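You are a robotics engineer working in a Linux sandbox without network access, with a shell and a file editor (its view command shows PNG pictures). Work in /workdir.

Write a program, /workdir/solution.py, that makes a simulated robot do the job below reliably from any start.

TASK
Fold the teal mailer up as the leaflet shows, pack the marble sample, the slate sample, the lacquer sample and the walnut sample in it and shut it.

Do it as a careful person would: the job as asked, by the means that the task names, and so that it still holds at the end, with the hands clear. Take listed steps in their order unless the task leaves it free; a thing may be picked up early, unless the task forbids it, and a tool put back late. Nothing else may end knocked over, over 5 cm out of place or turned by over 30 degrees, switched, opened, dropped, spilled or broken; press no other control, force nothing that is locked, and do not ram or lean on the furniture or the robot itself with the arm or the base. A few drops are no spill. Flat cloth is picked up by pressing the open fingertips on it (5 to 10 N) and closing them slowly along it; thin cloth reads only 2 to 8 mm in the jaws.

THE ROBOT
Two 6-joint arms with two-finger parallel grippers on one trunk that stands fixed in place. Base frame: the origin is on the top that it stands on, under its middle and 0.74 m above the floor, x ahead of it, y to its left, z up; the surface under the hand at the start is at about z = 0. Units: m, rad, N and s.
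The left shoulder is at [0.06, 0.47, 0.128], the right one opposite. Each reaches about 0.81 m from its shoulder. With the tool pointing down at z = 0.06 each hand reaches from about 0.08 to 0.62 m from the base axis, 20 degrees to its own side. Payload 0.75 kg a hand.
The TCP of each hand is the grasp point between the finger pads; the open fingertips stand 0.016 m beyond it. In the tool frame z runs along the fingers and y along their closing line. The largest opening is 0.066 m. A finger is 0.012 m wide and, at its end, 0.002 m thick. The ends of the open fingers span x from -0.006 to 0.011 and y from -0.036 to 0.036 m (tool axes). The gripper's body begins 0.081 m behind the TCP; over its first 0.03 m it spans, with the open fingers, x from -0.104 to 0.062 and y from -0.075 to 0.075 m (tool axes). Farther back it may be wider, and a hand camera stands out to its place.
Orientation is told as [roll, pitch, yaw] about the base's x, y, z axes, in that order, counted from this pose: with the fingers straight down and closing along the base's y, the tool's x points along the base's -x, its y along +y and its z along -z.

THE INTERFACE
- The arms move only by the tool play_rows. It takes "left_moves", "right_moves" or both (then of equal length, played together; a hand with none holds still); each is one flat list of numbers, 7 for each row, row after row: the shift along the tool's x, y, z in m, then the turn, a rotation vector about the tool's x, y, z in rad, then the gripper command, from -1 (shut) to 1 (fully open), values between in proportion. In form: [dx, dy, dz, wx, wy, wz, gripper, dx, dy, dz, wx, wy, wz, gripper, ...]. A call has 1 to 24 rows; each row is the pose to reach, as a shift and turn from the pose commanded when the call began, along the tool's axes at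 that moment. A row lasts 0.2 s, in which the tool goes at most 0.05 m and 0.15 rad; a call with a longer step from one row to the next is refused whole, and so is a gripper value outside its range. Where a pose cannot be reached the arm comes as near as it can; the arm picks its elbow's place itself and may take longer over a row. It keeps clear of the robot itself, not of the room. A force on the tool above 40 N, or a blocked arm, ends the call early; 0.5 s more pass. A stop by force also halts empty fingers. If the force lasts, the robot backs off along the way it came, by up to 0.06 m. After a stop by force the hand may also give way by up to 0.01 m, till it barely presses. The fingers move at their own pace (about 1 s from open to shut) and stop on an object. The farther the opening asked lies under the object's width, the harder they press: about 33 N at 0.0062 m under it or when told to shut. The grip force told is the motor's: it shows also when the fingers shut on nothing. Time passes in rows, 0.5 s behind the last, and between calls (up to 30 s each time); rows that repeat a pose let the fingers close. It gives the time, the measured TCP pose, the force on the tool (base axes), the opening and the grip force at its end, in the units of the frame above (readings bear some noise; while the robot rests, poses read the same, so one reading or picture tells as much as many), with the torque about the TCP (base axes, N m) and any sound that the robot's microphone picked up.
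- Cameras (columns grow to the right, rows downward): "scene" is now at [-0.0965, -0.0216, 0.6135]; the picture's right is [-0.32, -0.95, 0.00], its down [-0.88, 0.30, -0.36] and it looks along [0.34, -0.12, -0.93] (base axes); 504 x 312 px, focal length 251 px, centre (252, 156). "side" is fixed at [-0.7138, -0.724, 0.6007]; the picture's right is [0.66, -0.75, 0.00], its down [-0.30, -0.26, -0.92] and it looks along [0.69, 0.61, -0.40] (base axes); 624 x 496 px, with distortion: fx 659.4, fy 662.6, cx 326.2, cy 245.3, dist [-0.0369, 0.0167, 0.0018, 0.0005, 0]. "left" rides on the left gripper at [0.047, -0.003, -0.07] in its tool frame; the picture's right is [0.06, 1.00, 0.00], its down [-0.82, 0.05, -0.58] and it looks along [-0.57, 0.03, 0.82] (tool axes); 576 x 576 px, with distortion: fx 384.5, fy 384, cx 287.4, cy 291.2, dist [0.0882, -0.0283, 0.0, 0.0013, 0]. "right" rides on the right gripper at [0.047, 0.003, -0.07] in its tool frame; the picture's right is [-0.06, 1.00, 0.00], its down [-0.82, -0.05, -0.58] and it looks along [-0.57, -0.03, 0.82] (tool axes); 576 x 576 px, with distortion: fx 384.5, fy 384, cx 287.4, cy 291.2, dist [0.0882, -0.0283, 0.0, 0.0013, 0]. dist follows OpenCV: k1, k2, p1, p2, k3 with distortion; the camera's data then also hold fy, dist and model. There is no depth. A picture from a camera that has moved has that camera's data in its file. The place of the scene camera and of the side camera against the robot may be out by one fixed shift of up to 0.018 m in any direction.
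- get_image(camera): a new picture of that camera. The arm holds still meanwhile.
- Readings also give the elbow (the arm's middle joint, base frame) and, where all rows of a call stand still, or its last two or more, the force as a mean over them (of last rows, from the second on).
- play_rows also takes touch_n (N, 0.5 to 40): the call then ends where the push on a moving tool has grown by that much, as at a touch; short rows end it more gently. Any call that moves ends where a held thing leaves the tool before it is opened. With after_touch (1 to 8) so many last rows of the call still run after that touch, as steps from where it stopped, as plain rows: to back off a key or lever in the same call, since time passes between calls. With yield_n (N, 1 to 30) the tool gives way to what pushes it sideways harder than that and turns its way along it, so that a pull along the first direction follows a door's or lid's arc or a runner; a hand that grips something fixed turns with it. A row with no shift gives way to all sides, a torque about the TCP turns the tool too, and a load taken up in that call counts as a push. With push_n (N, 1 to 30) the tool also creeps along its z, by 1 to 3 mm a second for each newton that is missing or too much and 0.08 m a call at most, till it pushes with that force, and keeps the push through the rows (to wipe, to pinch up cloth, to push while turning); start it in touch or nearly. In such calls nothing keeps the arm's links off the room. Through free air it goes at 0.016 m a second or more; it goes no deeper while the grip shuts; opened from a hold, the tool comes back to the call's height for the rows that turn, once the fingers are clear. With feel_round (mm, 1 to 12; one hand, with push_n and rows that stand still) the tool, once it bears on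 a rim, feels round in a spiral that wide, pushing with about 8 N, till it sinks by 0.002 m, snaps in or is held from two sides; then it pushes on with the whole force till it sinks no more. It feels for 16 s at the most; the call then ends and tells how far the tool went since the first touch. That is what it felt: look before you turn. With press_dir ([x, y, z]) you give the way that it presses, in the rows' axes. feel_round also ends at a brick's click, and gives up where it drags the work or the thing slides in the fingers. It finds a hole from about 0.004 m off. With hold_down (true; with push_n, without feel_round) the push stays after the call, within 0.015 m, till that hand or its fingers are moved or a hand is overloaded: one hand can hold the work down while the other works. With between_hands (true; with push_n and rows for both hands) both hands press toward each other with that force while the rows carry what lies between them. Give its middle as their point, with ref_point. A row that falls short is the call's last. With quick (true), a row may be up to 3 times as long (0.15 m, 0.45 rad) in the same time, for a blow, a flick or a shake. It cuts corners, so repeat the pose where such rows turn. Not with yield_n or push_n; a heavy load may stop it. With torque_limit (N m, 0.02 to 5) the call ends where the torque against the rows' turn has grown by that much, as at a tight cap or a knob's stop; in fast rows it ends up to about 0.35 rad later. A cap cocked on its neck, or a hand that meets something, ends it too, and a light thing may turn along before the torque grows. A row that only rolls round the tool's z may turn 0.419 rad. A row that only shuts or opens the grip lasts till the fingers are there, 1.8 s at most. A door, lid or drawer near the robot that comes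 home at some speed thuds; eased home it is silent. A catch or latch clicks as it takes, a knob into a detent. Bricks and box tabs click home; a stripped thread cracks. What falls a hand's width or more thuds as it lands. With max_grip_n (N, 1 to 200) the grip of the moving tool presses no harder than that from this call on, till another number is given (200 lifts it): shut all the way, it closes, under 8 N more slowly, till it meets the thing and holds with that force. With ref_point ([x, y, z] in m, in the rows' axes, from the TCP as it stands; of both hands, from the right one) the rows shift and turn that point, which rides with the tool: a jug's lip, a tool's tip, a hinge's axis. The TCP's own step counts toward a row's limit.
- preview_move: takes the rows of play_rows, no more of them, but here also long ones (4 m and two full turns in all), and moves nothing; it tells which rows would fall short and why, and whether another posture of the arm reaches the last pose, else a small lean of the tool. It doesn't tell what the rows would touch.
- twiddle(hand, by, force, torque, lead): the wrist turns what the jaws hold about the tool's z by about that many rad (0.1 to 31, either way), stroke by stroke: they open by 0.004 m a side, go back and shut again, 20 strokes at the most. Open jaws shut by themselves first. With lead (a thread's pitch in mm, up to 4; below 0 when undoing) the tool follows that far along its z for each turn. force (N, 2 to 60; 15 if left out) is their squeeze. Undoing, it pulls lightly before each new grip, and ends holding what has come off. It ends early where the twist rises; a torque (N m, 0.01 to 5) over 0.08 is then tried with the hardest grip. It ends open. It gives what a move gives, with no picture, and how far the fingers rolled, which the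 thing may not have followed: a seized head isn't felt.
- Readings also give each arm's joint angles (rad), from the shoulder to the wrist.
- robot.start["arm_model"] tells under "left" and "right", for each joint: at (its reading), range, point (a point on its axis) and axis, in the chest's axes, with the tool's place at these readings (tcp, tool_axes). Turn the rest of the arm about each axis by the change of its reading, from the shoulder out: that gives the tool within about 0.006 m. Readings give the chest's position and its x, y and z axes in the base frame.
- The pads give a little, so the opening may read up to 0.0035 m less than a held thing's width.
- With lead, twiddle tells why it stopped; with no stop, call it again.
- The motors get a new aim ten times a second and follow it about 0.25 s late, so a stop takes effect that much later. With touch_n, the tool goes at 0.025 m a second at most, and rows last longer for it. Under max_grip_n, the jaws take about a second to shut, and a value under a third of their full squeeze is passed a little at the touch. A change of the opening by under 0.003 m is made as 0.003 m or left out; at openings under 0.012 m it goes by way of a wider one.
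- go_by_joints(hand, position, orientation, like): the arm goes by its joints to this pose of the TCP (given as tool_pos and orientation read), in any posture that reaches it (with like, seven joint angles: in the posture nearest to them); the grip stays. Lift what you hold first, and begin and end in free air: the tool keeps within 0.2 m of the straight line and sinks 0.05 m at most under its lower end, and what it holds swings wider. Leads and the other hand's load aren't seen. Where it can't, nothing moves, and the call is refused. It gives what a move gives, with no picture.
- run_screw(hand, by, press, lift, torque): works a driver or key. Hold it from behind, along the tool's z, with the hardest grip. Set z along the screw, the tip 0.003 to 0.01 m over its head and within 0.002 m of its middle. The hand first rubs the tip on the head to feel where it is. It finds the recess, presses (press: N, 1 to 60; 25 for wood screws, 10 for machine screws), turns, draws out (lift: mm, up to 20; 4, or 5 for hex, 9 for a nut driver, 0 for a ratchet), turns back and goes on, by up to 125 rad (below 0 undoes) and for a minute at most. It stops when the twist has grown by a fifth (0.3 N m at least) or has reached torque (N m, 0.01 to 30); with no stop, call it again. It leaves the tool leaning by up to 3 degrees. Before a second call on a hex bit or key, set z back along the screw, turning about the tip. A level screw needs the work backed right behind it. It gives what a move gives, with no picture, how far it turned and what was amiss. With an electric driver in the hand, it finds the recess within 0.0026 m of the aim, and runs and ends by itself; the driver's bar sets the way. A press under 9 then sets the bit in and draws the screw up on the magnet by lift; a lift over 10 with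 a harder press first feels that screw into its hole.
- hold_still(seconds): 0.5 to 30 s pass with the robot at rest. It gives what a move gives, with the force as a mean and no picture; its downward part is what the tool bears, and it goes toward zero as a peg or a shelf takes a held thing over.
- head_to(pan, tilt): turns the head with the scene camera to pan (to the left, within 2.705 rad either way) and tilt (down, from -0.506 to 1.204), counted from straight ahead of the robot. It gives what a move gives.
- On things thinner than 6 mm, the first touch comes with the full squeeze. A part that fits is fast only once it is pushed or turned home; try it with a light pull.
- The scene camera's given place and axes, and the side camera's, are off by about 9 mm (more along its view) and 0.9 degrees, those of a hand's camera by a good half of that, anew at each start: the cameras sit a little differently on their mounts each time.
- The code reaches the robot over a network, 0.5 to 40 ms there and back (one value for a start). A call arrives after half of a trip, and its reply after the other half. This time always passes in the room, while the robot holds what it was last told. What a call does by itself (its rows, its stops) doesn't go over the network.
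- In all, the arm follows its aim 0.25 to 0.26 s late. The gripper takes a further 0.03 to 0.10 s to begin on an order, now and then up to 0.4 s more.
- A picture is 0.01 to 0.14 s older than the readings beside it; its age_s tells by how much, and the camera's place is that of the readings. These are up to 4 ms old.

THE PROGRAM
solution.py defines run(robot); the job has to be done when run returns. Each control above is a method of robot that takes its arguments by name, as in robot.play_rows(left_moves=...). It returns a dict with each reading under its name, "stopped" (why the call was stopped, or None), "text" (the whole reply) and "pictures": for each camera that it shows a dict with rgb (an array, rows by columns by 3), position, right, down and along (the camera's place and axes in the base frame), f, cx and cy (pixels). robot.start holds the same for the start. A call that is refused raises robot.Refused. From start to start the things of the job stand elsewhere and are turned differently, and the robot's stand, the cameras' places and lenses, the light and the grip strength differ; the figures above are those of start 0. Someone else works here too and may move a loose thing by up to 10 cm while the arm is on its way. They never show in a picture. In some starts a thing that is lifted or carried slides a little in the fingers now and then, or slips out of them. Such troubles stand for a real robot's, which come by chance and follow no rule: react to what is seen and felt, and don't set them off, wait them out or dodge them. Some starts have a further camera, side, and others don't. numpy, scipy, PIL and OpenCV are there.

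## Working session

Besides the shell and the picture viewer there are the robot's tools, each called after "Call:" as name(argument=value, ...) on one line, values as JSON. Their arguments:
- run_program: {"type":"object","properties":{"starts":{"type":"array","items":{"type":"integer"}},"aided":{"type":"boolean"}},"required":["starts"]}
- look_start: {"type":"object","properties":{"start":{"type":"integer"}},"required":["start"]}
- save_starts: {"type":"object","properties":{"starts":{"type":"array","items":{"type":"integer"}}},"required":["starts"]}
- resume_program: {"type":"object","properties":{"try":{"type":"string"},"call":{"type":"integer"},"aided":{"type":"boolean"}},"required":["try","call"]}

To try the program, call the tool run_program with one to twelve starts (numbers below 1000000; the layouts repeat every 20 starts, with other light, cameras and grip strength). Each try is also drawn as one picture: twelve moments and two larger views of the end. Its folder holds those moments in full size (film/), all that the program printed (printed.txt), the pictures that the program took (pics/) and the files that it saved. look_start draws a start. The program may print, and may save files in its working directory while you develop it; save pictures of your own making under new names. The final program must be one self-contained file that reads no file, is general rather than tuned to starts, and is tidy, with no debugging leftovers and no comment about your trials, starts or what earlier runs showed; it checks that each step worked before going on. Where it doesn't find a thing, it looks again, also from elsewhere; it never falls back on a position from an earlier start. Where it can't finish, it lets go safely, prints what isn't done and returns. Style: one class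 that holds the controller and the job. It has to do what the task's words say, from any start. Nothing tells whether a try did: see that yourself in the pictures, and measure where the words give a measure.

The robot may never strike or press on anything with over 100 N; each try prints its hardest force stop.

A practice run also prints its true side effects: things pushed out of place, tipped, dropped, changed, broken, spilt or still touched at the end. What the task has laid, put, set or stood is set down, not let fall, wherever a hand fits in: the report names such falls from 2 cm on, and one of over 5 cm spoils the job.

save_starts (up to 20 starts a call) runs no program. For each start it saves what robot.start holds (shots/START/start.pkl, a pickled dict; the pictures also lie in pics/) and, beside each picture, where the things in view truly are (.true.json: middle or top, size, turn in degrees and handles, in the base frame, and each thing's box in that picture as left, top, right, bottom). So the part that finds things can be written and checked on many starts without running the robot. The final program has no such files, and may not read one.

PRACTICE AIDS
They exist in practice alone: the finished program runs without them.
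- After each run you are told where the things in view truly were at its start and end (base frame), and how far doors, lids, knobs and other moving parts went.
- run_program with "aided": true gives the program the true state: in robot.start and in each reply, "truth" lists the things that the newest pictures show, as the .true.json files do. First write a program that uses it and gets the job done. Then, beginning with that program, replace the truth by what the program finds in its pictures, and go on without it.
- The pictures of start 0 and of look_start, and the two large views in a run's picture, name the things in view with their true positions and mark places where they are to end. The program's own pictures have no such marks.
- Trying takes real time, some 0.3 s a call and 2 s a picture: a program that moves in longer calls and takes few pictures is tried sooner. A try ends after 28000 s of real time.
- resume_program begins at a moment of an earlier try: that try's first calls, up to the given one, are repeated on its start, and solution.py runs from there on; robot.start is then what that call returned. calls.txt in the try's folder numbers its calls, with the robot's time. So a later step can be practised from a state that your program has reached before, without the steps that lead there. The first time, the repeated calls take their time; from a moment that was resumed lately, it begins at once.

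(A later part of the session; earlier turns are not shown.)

```bash
cd /workdir; cat src/a_head.py; cut -c1-200 src/a2_tables.py
```

```text
"""Fold the teal mailer, pack the four samples in it and shut it.

Mailer frame: origin under the middle of the floor panel, u toward the lid, v to the left, z up.
Hinge angles and hand attitudes are in degrees; lengths are in metres unless they pass through mm().
"""
import re
from types import SimpleNamespace

import cv2
import numpy as np
from scipy.optimize import linear_sum_assignment
from scipy.spatial import cKDTree
from scipy.spatial.transform import Rotation

array, norm, rad, deg = np.array, np.linalg.norm, np.radians, np.degrees
X, Y, Z = np.eye(3)

HANDS = ('left', 'right')
OTHER = {'left': 'right', 'right': 'left'}
SIDE = {'left': 1, 'right': -1}
JOINTS = [0, 1, 3, 4, 5, 6]
FRICTION = array([.0045, .026, .008, 0, 0, .002])  # rad by which each joint trails its command
STIFFNESS = array([95., 265, 200, 25, 45, 10])  # N m per rad
PACE = array([12, 12, 10, 7, 7, 6])  # rows per rad in free air
TIP = array([.005, 0, .016])  # middle of the fingertips in the tool frame
JAW = .066
CARD = .003
CREASE = 2.4  # N m per rad for each metre of fold line
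FREE = np.zeros(3)

# Where each quantity sits in the estimated state.
OFFSET = {'left': slice(0, 6), 'right': slice(6, 12)}
MOUNT = {'left': slice(12, 18), 'right': slice(18, 24), 'scene': slice(24, 30)}
PLACE = slice(30, 33)
FOLDS = slice(33, 49)


def mm(*values):
    return array(values, float) / 1000


def unit(vector):
    return vector / norm(vector, axis=-1, keepdims=True)


def dot(a, b):
    return (a * b).sum(-1)


def pose(rotation=np.eye(3), position=(0, 0, 0)):
    frame = np.eye(4)
    frame[:3, :3], frame[:3, 3] = rotation, position
    return frame


def shift(vector):
    return pose(position=vector)


def spin(vector):
    return cv2.Rodrigues(np.asarray(vector, float))[0]


def turn(axis, angle, point):
    rotation = spin(axis * angle)
    return pose(rotation, point - rotation @ point)


def place(x, y, yaw):
    return pose(spin(Z * rad(yaw)), (x, y, 0))


def inverse(frame):
    return pose(frame[:3, :3].T, -frame[:3, :3].T @ frame[:3, 3])


def at(frame, points):
    return np.asarray(points, float) @ frame[:3, :3].T + frame[:3, 3]


def gap(a, b):
    """Shift and rotation vector that lead from pose a to pose b."""
    return np.r_[b[:3, 3] - a[:3, 3], Rotation.from_matrix(b[:3, :3] @ a[:3, :3].T).as_rotvec()]


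def blend(a, b, share):
    step = gap(a, b) * share
    return pose(spin(step[3:]) @ a[:3, :3], a[:3, 3] + step[:3])


def ramp(value, knots):
    """Interpolate the rows of a table by its first column."""
    first, *columns = array(knots, float).T
    return [np.interp(value, first, column) for column in columns]


def to_segment(points, a, b):
    share = np.clip((points - a) @ (b - a) / ((b - a) @ (b - a)), 0, 1)
    return norm(points - a - share[:, None] * (b - a), axis=1)


def tool(point, along, closing, spot=TIP):
    """Tool pose that puts a spot of the hand at a point, given the fingers' direction and closing line."""
    z = unit(along)
    y = unit(closing - z * (z @ closing))
    rotation = np.c_[np.cross(y, z), y, z]
    return pose(rotation, point - rotation @ spot)


def slant(tilt, heading):
    tilt, heading = rad(tilt), rad(heading)
    return array([np.sin(tilt) * np.cos(heading), np.sin(tilt) * np.sin(heading), -np.cos(tilt)])


def attitude(point, tilt, heading, roll, finger=0.):
    """Tool pose with the fingers tilted from straight down toward a heading; at roll 0 they close in that plane."""
    along = slant(tilt, heading)
    return tool(point, along, spin(along * rad(roll)) @ slant(tilt + 90, heading), TIP + Y * finger)


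def touching(point, normal, tilt, heading, roll, opening=0.):
    """Like attitude, but it is the fingertips' corner nearest to a surface that lies at the point."""
    frame = attitude(point, tilt, heading, roll)
    toward = np.tanh(-3 * frame[:3, :3].T @ normal)
    return frame @ shift(-toward * (.006, opening / 2 + .002, 0))


def hand_balls(opening):
    """Centres and radii of balls that cover a hand, in its tool frame."""
    finger = ((1, 10, 7), (4, -6, 12), (8, -25, 18), (12, -48, 25))
    fingers = [(4, side * (opening * 500 + y), z, radius) for side in (1, -1) for y, z, radius in finger]
    rail = [(0, y, -80, 23) for y in range(-60, 61, 20)]
    cameras = [(44, 0, -72, 22), (-100, 0, -118, 42), (-62, 0, -120, 35)]
    return mm(*fingers, *rail, *cameras, *[(0, 0, z, 44) for z in (-120, -155, -190)])


def die_cut():
    """The mailer's panels: parent, hinge and outline as they lie in the flat blank."""
    def mirrored(half):
        return half + [(u, -v) for u, v in half[::-1]]

    table = {
        'floor': (None, (0, 0), Y, mirrored([(61.5, 98.3), (-61.3, 98.3)])),
        'front wall': ('floor', (-61.3, 0), Y, mirrored([(-61.3, 95), (-124, 95), (-124, 11), (-117, 8), (-113, 2)])),
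        'back wall': ('floor', (61.5, 0), -Y, mirrored([(124.6, 95), (61.5, 95)])),
        'lid': ('back wall', (124.6, 0), -Y, mirrored([(244.1, 87), (124.6, 87)])),
        'tuck flap': ('lid', (244.1, 0), -Y, mirrored([(302, 65), (299.5, 74), (293, 80.5), (284, 83), (244.1, 83)]))}
    ear = [(122, 95), (120.5, 129), (107, 152), (64.5, 152), (64.5, 95)]
    wing = [(238, 87), (220, 141), (177, 141), (160, 131), (147, 120), (136, 108), (128, 95), (127, 87)]
    for side, sign in SIDE.items():
        for name, parent, hinge, outline in (
                ('front ear', 'front wall', 95, [(-u, v) for u, v in ear[::-1]]),
                ('back ear', 'back wall', 95, ear),
                ('lid wing', 'lid', 87, wing),
                ('outer wall', 'floor', 98.3, [(62, 98.3), (62, 161.3), (-62, 161.3), (-62, 98.3)]),
                ('wall top', f'{side} outer wall', 161.3, [(60, 161.3), (60, 168.1), (-60, 168.1), (-60, 161.3)]),
                ('inner wall', f'{side} wall top', 168.1, [(59, 168.1), (56, 226), (-56, 226), (-59, 168.1)])):
            table[f'{side} {name}'] = (parent, (0, sign * hinge), sign * X, [(u, sign * v) for u, v in outline[::sign]])
    return {name: SimpleNamespace(parent=parent, hinge=mm(*hinge, 1.5), axis=axis, outline=mm(*outline),
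                                  inward=np.cross(axis, Z), length=np.ptp(mm(*outline) @ axis[:2]))
            for name, (parent, hinge, axis, outline) in table.items()}


PANELS = die_cut()
HINGES = list(PANELS)[1:]


def unfold(box, angles):
    """For each panel, the transform that takes it from the flat blank to where these hinge angles put it."""
    frames = {'floor': box}
    for name in HINGES:
        panel = PANELS[name]
        frames[name] = frames[panel.parent] @ turn(panel.axis, rad(angles.get(name, 0)), panel.hinge)
    return frames


def hangs_on(name, hinge):
    return name is not None and (name == hinge or hangs_on(PANELS[name].parent, hinge))


def borders(outline):
    """Lines that bound an outline, padded to a common count."""
    hull = cv2.convexHull(np.float32(outline))[:, 0].astype(float)
    outward = unit((np.roll(hull, -1, 0) - hull)[:, ::-1] * (1, -1))
    return np.resize(np.c_[outward, -dot(outward, hull)], (10, 3))


def rim():
    """Points along all outlines, with their panel, their outward direction and whether the card is cut there."""
    rows = []
    for index, (name, panel) in enumerate(PANELS.items()):
        folds = [PANELS[hinge] for hinge in HINGES if name in (hinge, PANELS[hinge].parent)]
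        corners = np.c_[panel.outline, np.full(len(panel.outline), CARD / 2)]
        sense = np.sign(cv2.contourArea(np.float32(panel.outline), True))
        for a, b in zip(corners, np.roll(corners, -1, 0)):
            count = int(norm(b - a) / .006)
            for point in a + np.outer(np.arange(count) + .5, b - a) / max(count, 1):
                cut = all(abs((point - fold.hinge) @ fold.inward) > .001 for fold in folds)
                on_tab = 'inner' in name and cut and .016 < abs(point[0]) < .049
                if not on_tab:
                    rows.append((index, point, sense * np.cross(unit(b - a), Z), cut))
    panel, point, outward, cut = map(array, zip(*rows))
    moved_by = array([[hangs_on(name, hinge) for hinge in HINGES] for name in PANELS])[panel]
    return SimpleNamespace(panel=panel, point=point, outward=outward, cut=cut, moved_by=moved_by)


BORDERS = array([borders(panel.outline) for panel in PANELS.values()])
RIM = rim()


def beside_panels(local):
    """How far points, given in each panel's own frame, lie outside that panel's outline."""
    return (local[..., :2] @ BORDERS[..., :2].transpose(0, 2, 1) + BORDERS[:, None, :, 2]).max(2)


def in_panel_frames(frames, points):
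    return (points - frames[:, None, :3, 3]) @ frames[:, :3, :3]


def first_hit(frames, eye, points, own):
    """Share of the way from the eye to each point at which the ray meets another panel than its own."""
    start, end = in_panel_frames(frames, eye[None]), in_panel_frames(frames, points)
    share = (CARD / 2 - start[..., 2]) / (end[..., 2] - start[..., 2] + 1e-12)
    met = (beside_panels(start + share[..., None] * (end - start)) < .001) & (share > 0)
    met[own, np.arange(len(points))] = False
    return np.where(met, share, np.inf).min(0)


def project(view, camera, points):
    """Pixels and depths of points in a picture without distortion."""
    local = at(inverse(camera), points)
    depth = np.maximum(local[..., 2], 1e-3)
    return local[..., :2] / depth[..., None] * view.f + view.centre, depth


def sample(image, pixels):
    """Values of an image between its pixels; zero outside it."""
    grid = np.float32(np.clip(pixels, -9, 9999))
    if not grid.size:
        return np.zeros(grid.shape[:-1] + image.shape[2:], image.dtype)
    return cv2.remap(image, grid, None, cv2.INTER_LINEAR) if grid.ndim == 3 else sample(image, grid[None])[0]


def tealness(rgb):
    red, green, blue = np.moveaxis(rgb, -1, 0)
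    return (green - red - abs(blue - green) / 2) / (rgb.mean(-1) + 10)


def teal_edges(rgb):
    """Pixels and outward normals of the places where teal ends against cut card, wood or paper."""
    green_over_red = rgb[..., 1] - rgb[..., 0]
    slope = np.dstack([cv2.Sobel(green_over_red, cv2.CV_32F, *order) for order in ((1, 0), (0, 1))])
    strength = norm(slope, axis=2)
    rows, columns = np.nonzero(cv2.Canny(np.int16(slope[..., 0]), np.int16(slope[..., 1]), 25, 40, L2gradient=True))
    pixels, outward = np.c_[columns, rows].astype(float), -unit(slope[rows, columns])
    before, middle, after = (sample(strength, pixels + step * outward) for step in (-1, 0, 1))
    pixels += outward * np.clip((after - before) / np.maximum(4 * middle - 2 * (before + after), 1), -.7, .7)[:, None]
    inside, keep = sample(rgb, pixels - 2.5 * outward), False
    for distance in (1.5, 3.5):
        outside = sample(rgb, pixels + distance * outward)
        warm = outside[:, 0] > np.maximum(1.08 * outside[:, 1] + 3, 40)
        redder = (outside[:, 0] > inside[:, 0] + 14) & (tealness(outside) < tealness(inside) - .25)
        keep |= (tealness(inside) > .28) & (warm | redder)
    return pixels[keep], outward[keep]


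def twists(points, axes):
    """Turns about axes through points, as velocity of the origin and angular velocity."""
    return np.c_[np.cross(points, axes), axes]


# Back wall angle -> angle of the gripped ear, slant of the fingers in the ear's plane.
EAR_RISING = [(0, 52, 15), (15, 46, 20), (30, 34, 26), (45, 16, 33), (60, 0, 37), (75, -12, 40), (90, -20, 42)]
EAR_FOLDING = [(50, 3, 35), (90, -20, 42), (141, -26, 46), (158, -41, 42)]

# Flap angle -> spot that is pushed (u, v in the flat blank) and the hand's tilt, heading and roll.
PUSHES = {
    'front wall': [(100, -113, -72, 45, -6, 180), (146, -113, -72, 32, -6, 180), (160, -113, -72, 28, -6, 180)],
    'right back ear': [(19, 79.5, -145, 34, 76, 144), (65, 79.5, -138, 34, 56, 150), (148, 79.5, -138, 31, 50, 115)],
    'right front ear': [(-16, -79.5, -145, 30, 49, -128), (65, -79.5, -135, 30, 63, -106),
                        (140, -79.5, -135, 35, 98, -85)],
    'left back ear': [(-16, 79.5, 145, 53, -92, -23), (65, 79.5, 138, 47, -90, -1), (148, 79.5, 138, 48, -75, -4)],
    'left front ear': [(-16, -79.5, 145, 20, -72, 102), (65, -79.5, 135, 21, -90, 91), (140, -79.5, 135, 38, -92, 90)],
    'left lid wing': [(0, 190, 133, 70, -96, 86), (70, 190, 130, 71, -95, 86), (145, 190, 128, 70, -90, 86)],
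    'right lid wing': [(0, 190, -133, 72, 98, 96), (70, 190, -130, 72, 96, 93), (145, 190, -128, 73, 89, 92)]}

ROLLING_PLACE = {'left': place(.25, .09, -10), 'right': place(.27, .19, 0)}

# Angles of outer wall, wall top and inner wall; the finger's reach along the inner wall; the hand's tilt and
# forward lean; its opening; its push inward and downward.
SIDE_RISING = [(0, 0, 36, 46, 44, 0, 0, 0, 0), (0, 6, 42, 46, 45, 0, 0, 1, 0), (20, 11, 50, 44, 45, 0, 0, 1.5, 0),
               (50, 12, 52, 42, 45, 0, 0, 2, 1), (70, 12, 52, 42, 45, 0, 0, 2, 1)]
SIDE_CORNER = [(22, 0, 26, 4, 48, 0, 10, 0, 0), (45, 2, 26, 4, 52, 0, 22, 1, 0), (70, 4, 28, 4, 55, 0, 24, 2, 0),
               (90, 10, 30, 4, 55, 0, 24, 5, 2), (90, 45, 35, 4, 55, 0, 24, 9, 9), (90, 70, 35, 4, 55, 0, 24, 7, 16),
               (90, 90, 35, 7, 55, 0, 23, 5, 20)]
SIDE_PINCH = [SIDE_CORNER[-1], (90, 89, 37, 12, 40, 9, 66, 5, 5), (90, 88, 42, 20, 16, 20, 66, 4, 3),
              (90, 88, 50, 42, 4, 26, 66, 3, 1), (90, 90, 68, 35, 0, 26, 66, 1, 0)]
SIDE_UPRIGHT = (90, 90, 90, 32, 0, 26, 66, 0, 0)

# Angles of lid and tuck flap; the hand's tilt; the finger's reach along the flap; its push backward and downward.
LID_CLOSING = [(0, 112, 0, 42, 0, 5), (25, 113, 0, 42, 1, 4), (46, 115, 13, 40, 2, 4), (56, 116, 20, 39, 3, 4),
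               (61, 116, 23, 38, 3, 4), (67, 112, 26, 37, 2, 4)]

BLOCK = mm(40, 50, 16)
BLOCK_SIDES = np.repeat([1, 1j, -1, -1j], 4)
BLOCK_RIM = array([complex(*BLOCK[:2] / 2 * (spot.real, spot.imag))
                   for spot in BLOCK_SIDES * (1 + 1j * np.tile([-.75, -.25, .25, .75], 4))])
FLOOR_SPOTS = np.mgrid[-34:56:4, -80:81:4, 19:20].reshape(3, -1).T / 1000

# Each sample's brightness, red over blue and red over green, against the wood round it.
SAMPLES = {'marble': (.25, -.52, -.19), 'slate': (-.2, -.6, -.22), 'lacquer': (-.6, -.45, -.12), 'walnut': (-.5, .18, .22)}
```

```bash
cd /workdir; cat src/b_arms.py
```

```text
class MailerPacker:
    """Two-arm controller, tracker of the mailer's shape, and the job itself."""

    def __init__(s, robot):
        s.robot, s.last, s.arm = robot, robot.start, {}
        s.chance = np.random.default_rng(0)
        s.state = np.zeros(FOLDS.stop)
        spread = np.r_[[.025] * 12, ([.004] * 3 + [.012] * 3) * 2, [.012] * 3 + [.015] * 3, .1, .1, .5, [.005] * 16]
        s.doubt = np.diag(spread ** 2)
        s.box, s.angle = np.eye(4), dict.fromkeys(HINGES, 0.)
        s.holds, s.agreement, s.locked = dict.fromkeys(HANDS), {}, set()
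        s.clicks, s.carrying, s.fetching, s.filled, s.packed, s.mirages = 0, False, None, None, [], []
        chest = array(robot.start['chest position'])
        for h in HANDS:
            model = robot.start['arm_model'][h]
            home = pose(Rotation.from_matrix(array(model['tool_axes']).T).as_matrix(), model['tcp'] + chest)
            s.arm[h] = SimpleNamespace(
                zero=array(model['at'])[JOINTS], range=array(model['range'])[JOINTS], home=home,
                point=array(model['point'])[JOINTS] + chest, axis=unit(array(model['axis'])[JOINTS]),
                lags=[], effort=1., opening=robot.start[f'{h}_grip_width'])
            s.resync(h)
            s.arm[h].seen_at = s.arm[h].q

    # ------------------------------------------------------------------ kinematics

    def chain(s, h, q):
        """Tool pose, and a point and the axis of each joint, at joint angles q."""
        arm, frame, points, axes = s.arm[h], np.eye(4), np.empty((6, 3)), np.empty((6, 3))
        for i in range(6):
            points[i], axes[i] = at(frame, arm.point[i]), frame[:3, :3] @ arm.axis[i]
            frame = frame @ turn(arm.axis[i], q[i] - arm.zero[i], arm.point[i])
        return frame @ arm.home, points, axes

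    def forward(s, h, q):
        return s.chain(h, q)[0]

    def jacobian(s, h, q):
        frame, points, axes = s.chain(h, q)
        return frame, twists(points - frame[:3, 3], axes).T

    def solve(s, h, goal, q):
        """Joint angles near q that reach a pose, and by how much they miss it."""
        weight = array([1, 1, 1, .2, .2, .2])
        for _ in range(40):
            frame, jacobian = s.jacobian(h, q)
            error, jacobian = gap(frame, goal) * weight, jacobian * weight[:, None]
            if norm(error) < 3e-5:
                break
            step = jacobian.T @ np.linalg.solve(jacobian @ jacobian.T + 5e-5 * np.eye(6), error)
            q = np.clip(q + step * .4 / max(abs(step).max(), .4), *s.arm[h].range.T)
        return q, norm(error)

    def posture(s, h, goal):
        """Joint angles for a pose with the wrist not flipped, and by how much they miss it."""
        wrist = at(goal, -.2 * Z) - s.arm[h].point[0]
        waist = np.arctan2(wrist[1], wrist[0]) * s.arm[h].axis[0][2]
        found = [s.solve(h, goal, array([waist, .2, 1.9, 0, 1, roll])) for roll in (0, -2, 2)]
        return min(found, key=lambda one: one[1] * 1e3 + abs(one[0][3]) + (one[0][4] < 0))

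    def reading(s, h):
        rotation = Rotation.from_euler('xyz', s.last[f'{h}_orientation']).as_matrix() @ np.diag([-1., 1, -1])
        return pose(rotation, s.last[f'{h}_tool_pos'])

    def motors(s, h):
        return s.solve(h, s.reading(h), array(s.last[f'{h}_joint angles'])[JOINTS])[0]

    def offset(s, h):
        return s.state[OFFSET[h]]

    def where(s, h):
        """Where the tool truly is: the motors' reading corrected by the estimated joint offsets."""
        return s.forward(h, s.motors(h) + s.offset(h))

    def width(s, h):
        return s.last[f'{h}_grip_width']

    # ------------------------------------------------------------------ motion

    def resync(s, h):
        arm = s.arm[h]
        arm.aim, arm.q, arm.goal, arm.load = s.reading(h), s.motors(h), s.where(h), FREE
        arm.slack, arm.trim, arm.drag, arm.lead = np.zeros((4, 6))

    def command(s, h, goal, opening, load):
        """The pose to ask for so that the soft arm stands at the goal while it exerts the load."""
        arm = s.arm[h]
        arm.load = arm.load if load is None else array(load, float)
        arm.opening = arm.opening if opening is None else opening
        arm.effort = arm.effort if arm.load.any() else 1.
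        true = s.solve(h, goal, arm.q + s.offset(h))[0]
        q = true - s.offset(h)
        arm.trim = arm.trim * np.exp(-abs(q - arm.q) / .03)
        arm.slack = np.clip(arm.slack + (q - arm.q) / .004, -1, 1)
        arm.q, arm.goal, arm.drag = q, goal, FRICTION * arm.slack
        arm.drag[1] *= max(.15, norm((at(goal, -.2 * Z) - arm.point[1])[:2]) - .05)
        total, weights = np.zeros(6), np.full(6, .3)
        for near, valid, lag in arm.lags:
            weight = valid * (np.exp(-(q - near) ** 2 @ (1, 6, 3, 3, 2, .3) / .8) + .02)
            total, weights = total + weight * lag, weights + weight
        strain = s.jacobian(h, true)[1][:3].T @ arm.load * arm.effort / STIFFNESS
        arm.lead = arm.drag + total / weights + arm.trim + strain
        return s.forward(h, q + arm.lead)

    def play(s, **paths):
        """Move the hands together along paths of (pose, opening, load); None keeps an opening or a load."""
        for _ in range(6):
            rows, before = [], {h: s.arm[h].aim for h in paths}
            for index in range(max(map(len, paths.values()))):
                aims = {h: s.command(h, *path[min(index, len(path) - 1)]) for h, path in paths.items()}
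                steps = array([gap(before[h], aims[h]) for h in paths])
                parts = 1 + int(max(norm(steps[:, :3], axis=1).max() / .048, norm(steps[:, 3:], axis=1).max() / .145))
                rows += [(index, {h: (blend(before[h], aims[h], (part + 1) / parts), s.arm[h].opening) for h in paths})
                         for part in range(parts)]
                before = aims
            while rows and not s.send([row for _, row in rows[:24]]):
                rows = rows[24:]
            if not rows:
                return
            index = rows[s.after_stop() - 1][0]
            paths = {h: paths.get(h, [(s.arm[h].goal, None, None)]) for h in HANDS}
            paths = {h: path[min(index, len(path) - 1):] for h, path in paths.items()}
        raise RuntimeError('the arm is held up again and again')

    def send(s, rows):
        """Play rows of aims and openings in one call; tells why it stopped early, if it did."""
        moves = {}
        for h in rows[0]:
            arm, moves[f'{h}_moves'] = s.arm[h], []
            for aim, opening in (row[h] for row in rows):
                grip = np.clip(2 * opening / JAW - 1, -1, 1)
                moves[f'{h}_moves'] += np.r_[gap(np.eye(4), inverse(arm.aim) @ aim), grip].tolist()
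            arm.aim = aim
        s.note(s.robot.play_rows(**moves))
        for h, short in re.findall(r'(left|right) hand out of reach.*?short by ([\d.]+) m', s.last['text']):
            s.require(float(short) <= .008, f'the {h} hand cannot get there')
        return s.last['stopped']

    def after_stop(s):
        """Get ready to go on after a harmless stop, more gently if it was for force; tells the row it came in."""
        found = re.search(r'row (\d+) \((left|right) hand\): (the force|the held thing)', s.last['text'])
        s.require(found, s.last['stopped'])
        arm = s.arm[found[2]]
        if found[3] == 'the force':
            s.require(arm.load.any() and arm.effort > .3, f'the {found[2]} hand has run into something')
            arm.effort *= .6
        elif s.carrying:
            s.carrying = False
            raise RuntimeError('the sample has slipped out of the fingers')
        for h in HANDS:
            s.arm[h].aim, s.arm[h].q = s.reading(h), s.motors(h)
        return int(found[1])

    def note(s, reply):
        s.last = reply
        s.clicks += sum(line.count('click') for line in reply['text'].splitlines() if line.startswith('heard'))

    def wait(s, seconds):
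        s.note(s.robot.hold_still(seconds=seconds))

    def go(s, h, goal, opening=None, load=None, step=.035, repeat=0, learn=True):
        """Move in a straight line; in free air this also learns how the joints lag here."""
        arm, before = s.arm[h], s.motors(h)
        way = gap(arm.goal, goal)
        count = max(1, int(np.ceil(max(norm(way[:3]) / step, norm(way[3:]) / min(.11, step * 8)))))
        shares = np.minimum(np.arange(1, count + repeat + 1) / count, 1)
        s.play(**{h: [(blend(arm.goal, goal, share), opening, load) for share in shares]})
        q = s.motors(h)
        lag = arm.q + arm.lead - q - arm.drag
        if learn and not arm.load.any() and abs(lag).max() < .06:
            moved = (abs(q - before) > .004) & ((q - before) * arm.slack > 0)
            arm.lags = arm.lags[-60:] + [(q, moved | (FRICTION == 0), lag)]

    def arrived(s, h):
        return norm(gap(s.where(h), s.arm[h].goal)[:3]) < .0012

    def reach(s, h, goal, **how):
        """Go to a pose in free air and trim away what the joints' friction leaves over."""
        arm = s.arm[h]
        s.go(h, goal, **how)
        for _ in range(3):
            if s.arrived(h):
                break
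            error = arm.q - s.motors(h)
            overshot = (error * arm.slack < 0) & (abs(error) > .002) & (FRICTION > 0)
            arm.slack = np.where(overshot, np.sign(error), arm.slack)
            trailing = (error * arm.slack > 0) | (FRICTION == 0)
            arm.trim = np.where(overshot, 0, arm.trim + .8 * error * trailing)
            s.play(**{h: [(arm.goal, None, None)]})

    def insist(s, h):
        """Push on against a springy thing until the hand is where it should be."""
        arm = s.arm[h]
        for _ in range(3):
            if s.arrived(h):
                break
            arm.trim = arm.trim + .9 * (arm.q - s.motors(h))
            s.play(**{h: [(arm.goal, None, None)]})

    def move_by(s, h, vector, **how):
        """Shift a hand along the mailer's axes and stop pushing."""
        s.go(h, shift(s.box[:3, :3] @ vector) @ s.arm[h].goal, load=FREE, learn=False, **how)

    def draw_back(s, h, distance, **how):
        s.go(h, s.arm[h].goal @ shift(-distance * Z), load=FREE, learn=False, **how)

    def jaws(s, h, opening):
        s.go(h, s.arm[h].goal, opening, repeat=3, learn=False)

    def let_go(s, h, opening=.04, back=.06):
        s.draw_back(h, 0)
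        s.jaws(h, opening)
        s.draw_back(h, back)

    def lean_on(s, h, force):
        """Press down where the hand stands, as hard as asked but short of the robot's force stop."""
        arm, load = s.arm[h], min(force, 6)
        arm.q, arm.goal, arm.trim = s.motors(h), s.where(h), np.zeros(6)
        arm.slack = -np.tanh(s.jacobian(h, arm.q + s.offset(h))[1][2] / .02)
        while True:
            s.play(**{h: [(arm.goal, None, -load * Z)]})
            felt = norm(s.last[f'{h}_wrist_force'])
            if load >= force or felt > 29:
                return
            load = min(force, load + 6, load + (33 - felt) / 1.3)

    def bear(s, h, goal, force):
        """Come down on a surface and press on it; tells how much higher than thought it is."""
        s.reach(h, shift(.012 * Z) @ goal)
        s.go(h, shift(-.001 * Z) @ goal, load=-6 * Z, step=.005)
        height = s.where(h)[2, 3] - goal[2, 3]
        s.lean_on(h, force)
        return height

    # ------------------------------------------------------------------ routes through free air

    def body(s, h, q, opening):
        """Centres and radii of balls that cover the hand and the forearm."""
        (frame, joints, _), balls = s.chain(h, q), hand_balls(opening)
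        forearm = np.linspace(at(frame, -.2 * Z), joints[2], 8)
        return np.r_[at(frame, balls[:, :3]), forearm], np.r_[balls[:, 3], [.04] * 8]

    def clearance(s, h, table=0.):
        """A function that tells how much room an arm has from the mailer, the room, the robot and its limits."""
        frames, other = array(list(unfold(s.box, s.angle).values())), s.arm[OTHER[h]]
        others, sizes = s.body(OTHER[h], other.q + s.offset(OTHER[h]), other.opening)
        foot = s.arm[h].point[0]

        def room(q, opening):
            points, radii = s.body(h, q, opening)
            x, y, z = points.T
            local = in_panel_frames(frames, points)
            mailer = np.hypot(beside_panels(local).clip(0), local[..., 2] - CARD / 2).min(0)
            clutter = z - table - .06 * (abs(y - .2) > .32)
            mast = to_segment(points, 0 * Z, array([-.1, 0, .6])) - .05
            leaflet = np.max([.39 + .35 * z - x, z - .27, abs(y - .13) - .33], 0)
            from_foot = np.hypot(x - foot[0], y - foot[1])
            own_base = np.maximum(from_foot - .07, z - .16) + (np.arange(len(z)) >= len(z) - 6)
            other_arm = (norm(points[:, None] - others, axis=2) - sizes).min(1) - .01
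            nearest = np.min([mailer, clutter, mast, leaflet, own_base, other_arm], 0) - radii
            limits = .2 * min(2.75 - q[2], q[2] - .2, q[4] - .1, 2.2 - q[4], 3.05 - abs(q[5]))
            return min(nearest.min(), limits, from_foot[-8] - .12)
        return room

    def travel(s, h, goal, opening=0.):
        """Go to a pose by a joint-space route that keeps clear of everything."""
        arm, room, width = s.arm[h], s.clearance(h), max(opening, s.arm[h].opening)
        start, (end, miss) = arm.q + s.offset(h), s.posture(h, goal)
        if miss > .01:
            raise RuntimeError(f'the {h} hand cannot reach that far')
        low, high = arm.range.T
        first, last = room(start, width), room(end, width)

        def route(vias):
            knots = [start, *np.clip(vias, low + .1, high - .1), end]
            return np.concatenate([np.linspace(a, b, 2 + int(max(abs(b - a) * PACE)))[1:]
                                   for a, b in zip(knots, knots[1:])])

        def crowding(vias):
            path = route(vias)
            gained = np.arange(len(path)) * .008
            wanted = np.minimum(first + gained + .008, last + gained[::-1]).clip(max=.03)
            return ((wanted - [room(q, width) for q in path]).clip(0) ** 2).sum() * 1e4, .01 * len(path)

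        best = np.linspace(start, end, 4)[1:3]
        least = crowding(best)
        for _ in range(300):
            if least[0] < .15:
                break
            stray = s.chance.normal(size=(s.chance.integers(1, 3), 6)) * (.25, .25, .25, .4, .3, .6) * s.chance.random()
            if sum(cost := crowding(best + stray)) < sum(least):
                best, least = best + stray, cost
        s.routed(h, least, first, last)  # dev
        s.play(**{h: [(s.forward(h, q), opening, FREE) for q in route(best)]})
```

```bash
cd /workdir; cat src/c_eyes.py
```

```text
    # ------------------------------------------------------------------ seeing

    def picture(s, camera):
        return s.robot.get_image(camera=camera)['pictures'][camera]

    def snap(s, camera):
        """Take a picture, undistort it and find its teal edges."""
        shot = s.picture(camera)
        f, centre = shot['f'], array([shot['cx'], shot['cy']])
        lens = array([[f, 0, centre[0]], [0, shot.get('fy', f), centre[1]], [0, 0, 1]])
        ideal = array([[f, 0, centre[0]], [0, f, centre[1]], [0, 0, 1]])
        rgb = cv2.undistort(np.float32(shot['rgb']), lens, array(shot.get('dist', [0.] * 5)), None, ideal)
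        axes = Rotation.from_matrix(np.c_[shot['right'], shot['down'], shot['along']]).as_matrix()
        view = SimpleNamespace(camera=camera, f=f, centre=centre, mount=pose(axes, shot['position']), q=None,
                               rgb=cv2.GaussianBlur(rgb, (0, 0), .5 if camera == 'scene' else 1.))
        if camera in HANDS:
            view.q, view.mount = s.motors(camera), inverse(s.reading(camera)) @ view.mount
        view.clear = s.clear_of_robot(view)
        pixels, outward = teal_edges(view.rgb)
        keep = sample(view.clear, pixels) > .5
        view.edges = cKDTree(np.r_[np.c_[pixels, 25 * outward][keep], [[1e4, 0, 25, 0]]])
        view.teal = np.where(tealness(view.rgb) > .3, 1, -1. * (view.rgb.max(2) > 100)).astype(np.float32)
        return view

    def camera_pose(s, view, state):
        error = state[MOUNT[view.camera]]
        mount = view.mount @ pose(spin(error[3:]), error[:3])
        return mount if view.q is None else s.forward(view.camera, view.q + state[OFFSET[view.camera]]) @ mount

    def clear_of_robot(s, view):
        """Mask of the pixels that neither a hand nor a forearm covers."""
        clear, camera = np.float32(view.rgb.max(2) > 0), s.camera_pose(view, s.state)
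        clear = cv2.erode(clear, np.ones((7, 7)), borderValue=0)
        for h in HANDS:
            if h == view.camera:
                for side in (1, -1):
                    corners = [(x, side * (s.width(h) * 500 + y), z) for x, y, z in
                               ((-4, -1, 18), (12, -1, 18), (-26, 26, -46), (30, 26, -46), (30, 0, -46))]
                    pixels = project(view, camera, at(s.where(h), mm(*corners)))[0].clip(-3000, 3000)
                    cv2.fillConvexPoly(clear, cv2.convexHull(np.int32(np.r_[pixels, pixels + (side * 200, 600)])), 0)
                continue
            centres, radii = s.body(h, s.motors(h) + s.offset(h), s.width(h))
            for pixel, depth, radius in zip(*project(view, camera, centres), radii):
                if depth > radius:
                    cv2.circle(clear, np.int32(pixel).tolist(), int(.85 * view.f * radius / depth), 0, -1)
        return clear

    @staticmethod
    def shape(state):
        """The mailer's pose and hinge angles in a state."""
        x, y, yaw = state[PLACE]
        return place(x, y, deg(yaw)), dict(zip(HINGES, deg(state[FOLDS])))

    @staticmethod
    def rim_in(view, camera, frames, chosen):
        """Where rim points show: their place, the way across the edge, and the width of cut card seen there."""
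        panel = frames[RIM.panel[chosen]]
        point = (panel[:, :3, :3] @ RIM.point[chosen, :, None])[..., 0] + panel[:, :3, 3]
        outward = (panel[:, :3, :3] @ RIM.outward[chosen, :, None])[..., 0]
        ray = unit(point - camera[:3, 3])
        face = -panel[:, :3, 2] * np.sign(dot(ray, panel[:, :3, 2]))[:, None]
        across = unit(np.cross(ray, np.cross(face, outward)) + 1e-9)
        point = point + CARD / 2 * np.where(RIM.cut[chosen, None], face, across)
        pixels, depth = project(view, camera, point)
        return point, across, pixels, depth, -dot(ray, outward) * RIM.cut[chosen] * CARD * view.f / depth

    def visible(s, view, camera, frames):
        """The rim points at which this view should show a teal edge."""
        point, across, pixels, depth, cut_width = s.rim_in(view, camera, frames, slice(None))
        shown = np.nonzero((sample(view.clear, pixels) > .5) & (depth > .03))[0]
        point, depth, own, eye = point[shown], depth[shown], RIM.panel[shown], camera[:3, 3]
        hidden = first_hit(frames, eye, point, own) < 1 - .002 / depth
        behind = first_hit(frames, eye, point + across[shown] * (.003 + 2 * depth / view.f)[:, None], own)
        return shown[~hidden & ((behind == np.inf) | (cut_width[shown] > .7) & (behind > 1 + .004 / depth))]

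    def compare(s, view, state, frames, chosen):
        """Distances of rim points from the nearest like edges, and how the state would change them, in metres."""
        camera = s.camera_pose(view, state)
        point, across, pixels, depth, _ = s.rim_in(view, camera, frames, chosen)
        step = project(view, camera, point + 1e-4 * across)[0] - pixels
        sideways = np.cross(across, point - camera[:3, 3])
        along = unit(project(view, camera, point + 1e-4 * unit(sideways))[0] - pixels)
        normal = unit(step - along * dot(step, along)[:, None])
        scale = 1e-4 / dot(step, normal)
        nearest = view.edges.data[view.edges.query(np.c_[pixels, 25 * normal])[1]]
        error = dot(nearest[:, :2] - pixels, normal) * scale
        apart = np.maximum(abs(error), (norm(nearest[:, :2] - pixels, axis=1) - 2) * scale)
        apart[dot(nearest[:, 2:], normal) < 21] = 1
        effect, change = np.c_[across, np.cross(point, across)], np.zeros((len(point), len(state)))
        change[:, PLACE] = np.c_[across[:, :2], effect @ twists(frames[:1, :3, 3], [Z])[0]]
        hinges = array([(at(frame, panel.hinge), frame[:3, :3] @ panel.axis)
                        for frame, panel in zip(frames, PANELS.values())])[1:]
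        change[:, FOLDS] = effect @ twists(hinges[:, 0], hinges[:, 1]).T * RIM.moved_by[chosen]
        axes = camera[:3, :3].T
        change[:, MOUNT[view.camera]] = -np.c_[across @ axes.T, effect @ twists(camera[:3, 3], axes).T]
        if view.q is not None:
            change[:, OFFSET[view.camera]] = -effect @ twists(*s.chain(view.camera, view.q)[1:]).T
        return SimpleNamespace(error=error, apart=apart, change=change, noise=np.hypot(.0005, .45 * scale),
                               known=abs(sample(view.teal, pixels + 4 * normal)))

    def fit(s, views, state, reach):
        """Fit the model to the views from a first guess, matching edges ever more strictly."""
        certainty = np.linalg.inv(s.doubt)
        for round_, share in enumerate(reach * array([1, .8, .55, .35, .2, .1, .05, .02, 0, 0])):
            frames = array(list(unfold(*s.shape(state)).values()))
            if round_ % 4 == 0:
                chosen = [s.visible(view, s.camera_pose(view, state), frames) for view in views]
            information, pull, score, agreement = certainty.copy(), certainty @ (s.state - state), 0, {}
            for view, points in zip(views, chosen):
                seen, trust = s.compare(view, state, frames, points), .12 if view.q is None else .3
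                variance = seen.noise ** 2 + share ** 2 * dot(seen.change @ s.doubt, seen.change)
                weight = trust / variance * np.exp(-seen.apart ** 2 / (8 * variance))
                # Each picture may also be a little off as a whole.
                wobble = seen.change[:, MOUNT[view.camera]] * ([.0005] * 3 + [.002] * 3)
                spare = np.linalg.solve(np.eye(6) + wobble.T * weight @ wobble, wobble.T * weight)
                weighed = seen.change.T * weight - seen.change.T * weight @ wobble @ spare
                information += weighed @ seen.change
                pull += weighed @ seen.error
                matched = np.exp(-(seen.apart / (2 * seen.noise)) ** 2)
                score += trust * (matched - .3 * np.maximum(seen.known, matched)).sum() * 2
                agreement[view.camera] = (matched.sum() + 1) / (np.maximum(seen.known, matched).sum() + 2)
            state = state + np.linalg.solve(information, pull)
        score -= (state - s.state) @ certainty @ (state - s.state) / 2
        return SimpleNamespace(state=state, information=information, score=score, agreement=agreement)

    def search(s, view, spread):
        """Find the mailer, in its present shape, as the pose that best covers the teal in the scene picture."""
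        camera, frames = s.camera_pose(view, s.state), array(list(unfold(s.box, s.angle).values()))
        point, across = s.rim_in(view, camera, frames, slice(None))[:2]
        outline = first_hit(frames, camera[:3, 3], point + .008 * across, RIM.panel) == np.inf
        inside = at(inverse(s.box), point - .008 * across)[::4]
        outside = at(inverse(s.box), point + .008 * across)[outline][::2]
        teal, best = cv2.GaussianBlur(view.teal, (0, 0), 2), s.state[None, PLACE]

        def cover(poses, points):
            flat = (points[:, 0] + 1j * points[:, 1]) * np.exp(1j * poses[:, 2:]) + poses[:, :1] + 1j * poses[:, 1:2]
            placed = np.dstack([flat.real, flat.imag, np.broadcast_to(points[:, 2], flat.shape)])
            return sample(teal, project(view, camera, placed)[0]).mean(1)

        for share in (1, .3, .15, .07, .03):
            poses = np.r_[best, np.resize(best, (3000, 3)) + s.chance.uniform(-1, 1, (3000, 3)) * spread * share]
            best = poses[np.argsort(.6 * cover(poses, outside) - cover(poses, inside))[:20]]
        return best[0]

    def suppose(s, index, value, spread):
        s.state[index] = value
        s.doubt[index, :] = s.doubt[:, index] = 0
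        s.doubt[index, index] = spread ** 2

    def expect(s, name, angle, spread):
        """Tell the tracker roughly where a flap that has been worked on now stands."""
        s.suppose(FOLDS.start + HINGES.index(name), rad(angle), rad(spread))
        s.angle[name] = angle

    def lock(s, name, angle):
        """Tell the tracker that a flap can move no more."""
        s.expect(name, angle, 1)
        s.locked.add(name)

    def expect_box(s, box, spread):
        for index, value in enumerate(gap(np.eye(4), box)[[0, 1, 5]]):
            s.suppose(PLACE.start + index, value, spread * (1, 1, 7)[index])
        s.box = box

    def look(s, *hands, drift=.003):
        """Update the mailer's pose and shape, and the arms' calibration, from the scene and these hands' cameras."""
        s.absorb([s.snap(camera) for camera in ('scene', *hands)], drift)

    def absorb(s, views, drift):
        growth = np.zeros(len(s.state))
        growth[PLACE] = (drift * array([1, 1, 7])) ** 2
        growth[FOLDS] = [(drift * (12 if abs(s.angle[name]) > 4 else 3)) ** 2 * (name not in s.locked) for name in HINGES]
        for view in views:
            if view.q is not None:
                arm = s.arm[view.camera]
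                growth[OFFSET[view.camera]] = (abs(view.q - arm.seen_at) + .05) * mm(1, 1, 1.5, 3, 3, 3) ** 2
                arm.seen_at = view.q
        s.doubt += np.diag(growth)
        fits = [s.fit(views, s.state, 1)]
        loose = np.diag(s.doubt)[FOLDS].max() > rad(6) ** 2
        if loose or min(fits[0].agreement.values()) < .55:
            guesses = s.chance.multivariate_normal(s.state, s.doubt, 10)
            fits += [s.fit(views, guess, .6) for guess in guesses]
        best = max(fits, key=lambda one: one.score)
        if best.agreement.get('scene', 1) < .45:
            kept = s.state.copy(), s.doubt.copy()
            x, y, yaw = s.search(views[0], (.15, .15, .8))
            s.expect_box(place(x, y, deg(yaw)), .008)
            moved = s.fit(views, s.state, 1)
            best = moved if moved.score > best.score + 3 else best
            s.state, s.doubt = kept
        s.fitted(views, best)  # dev
        s.state, s.doubt, s.agreement = best.state, np.linalg.inv(best.information), best.agreement
        s.doubt = (s.doubt + s.doubt.T) / 2
        s.box, s.angle = s.shape(s.state)
        for h in HANDS:
            s.arm[h].goal = s.forward(h, s.arm[h].q + s.offset(h))
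```

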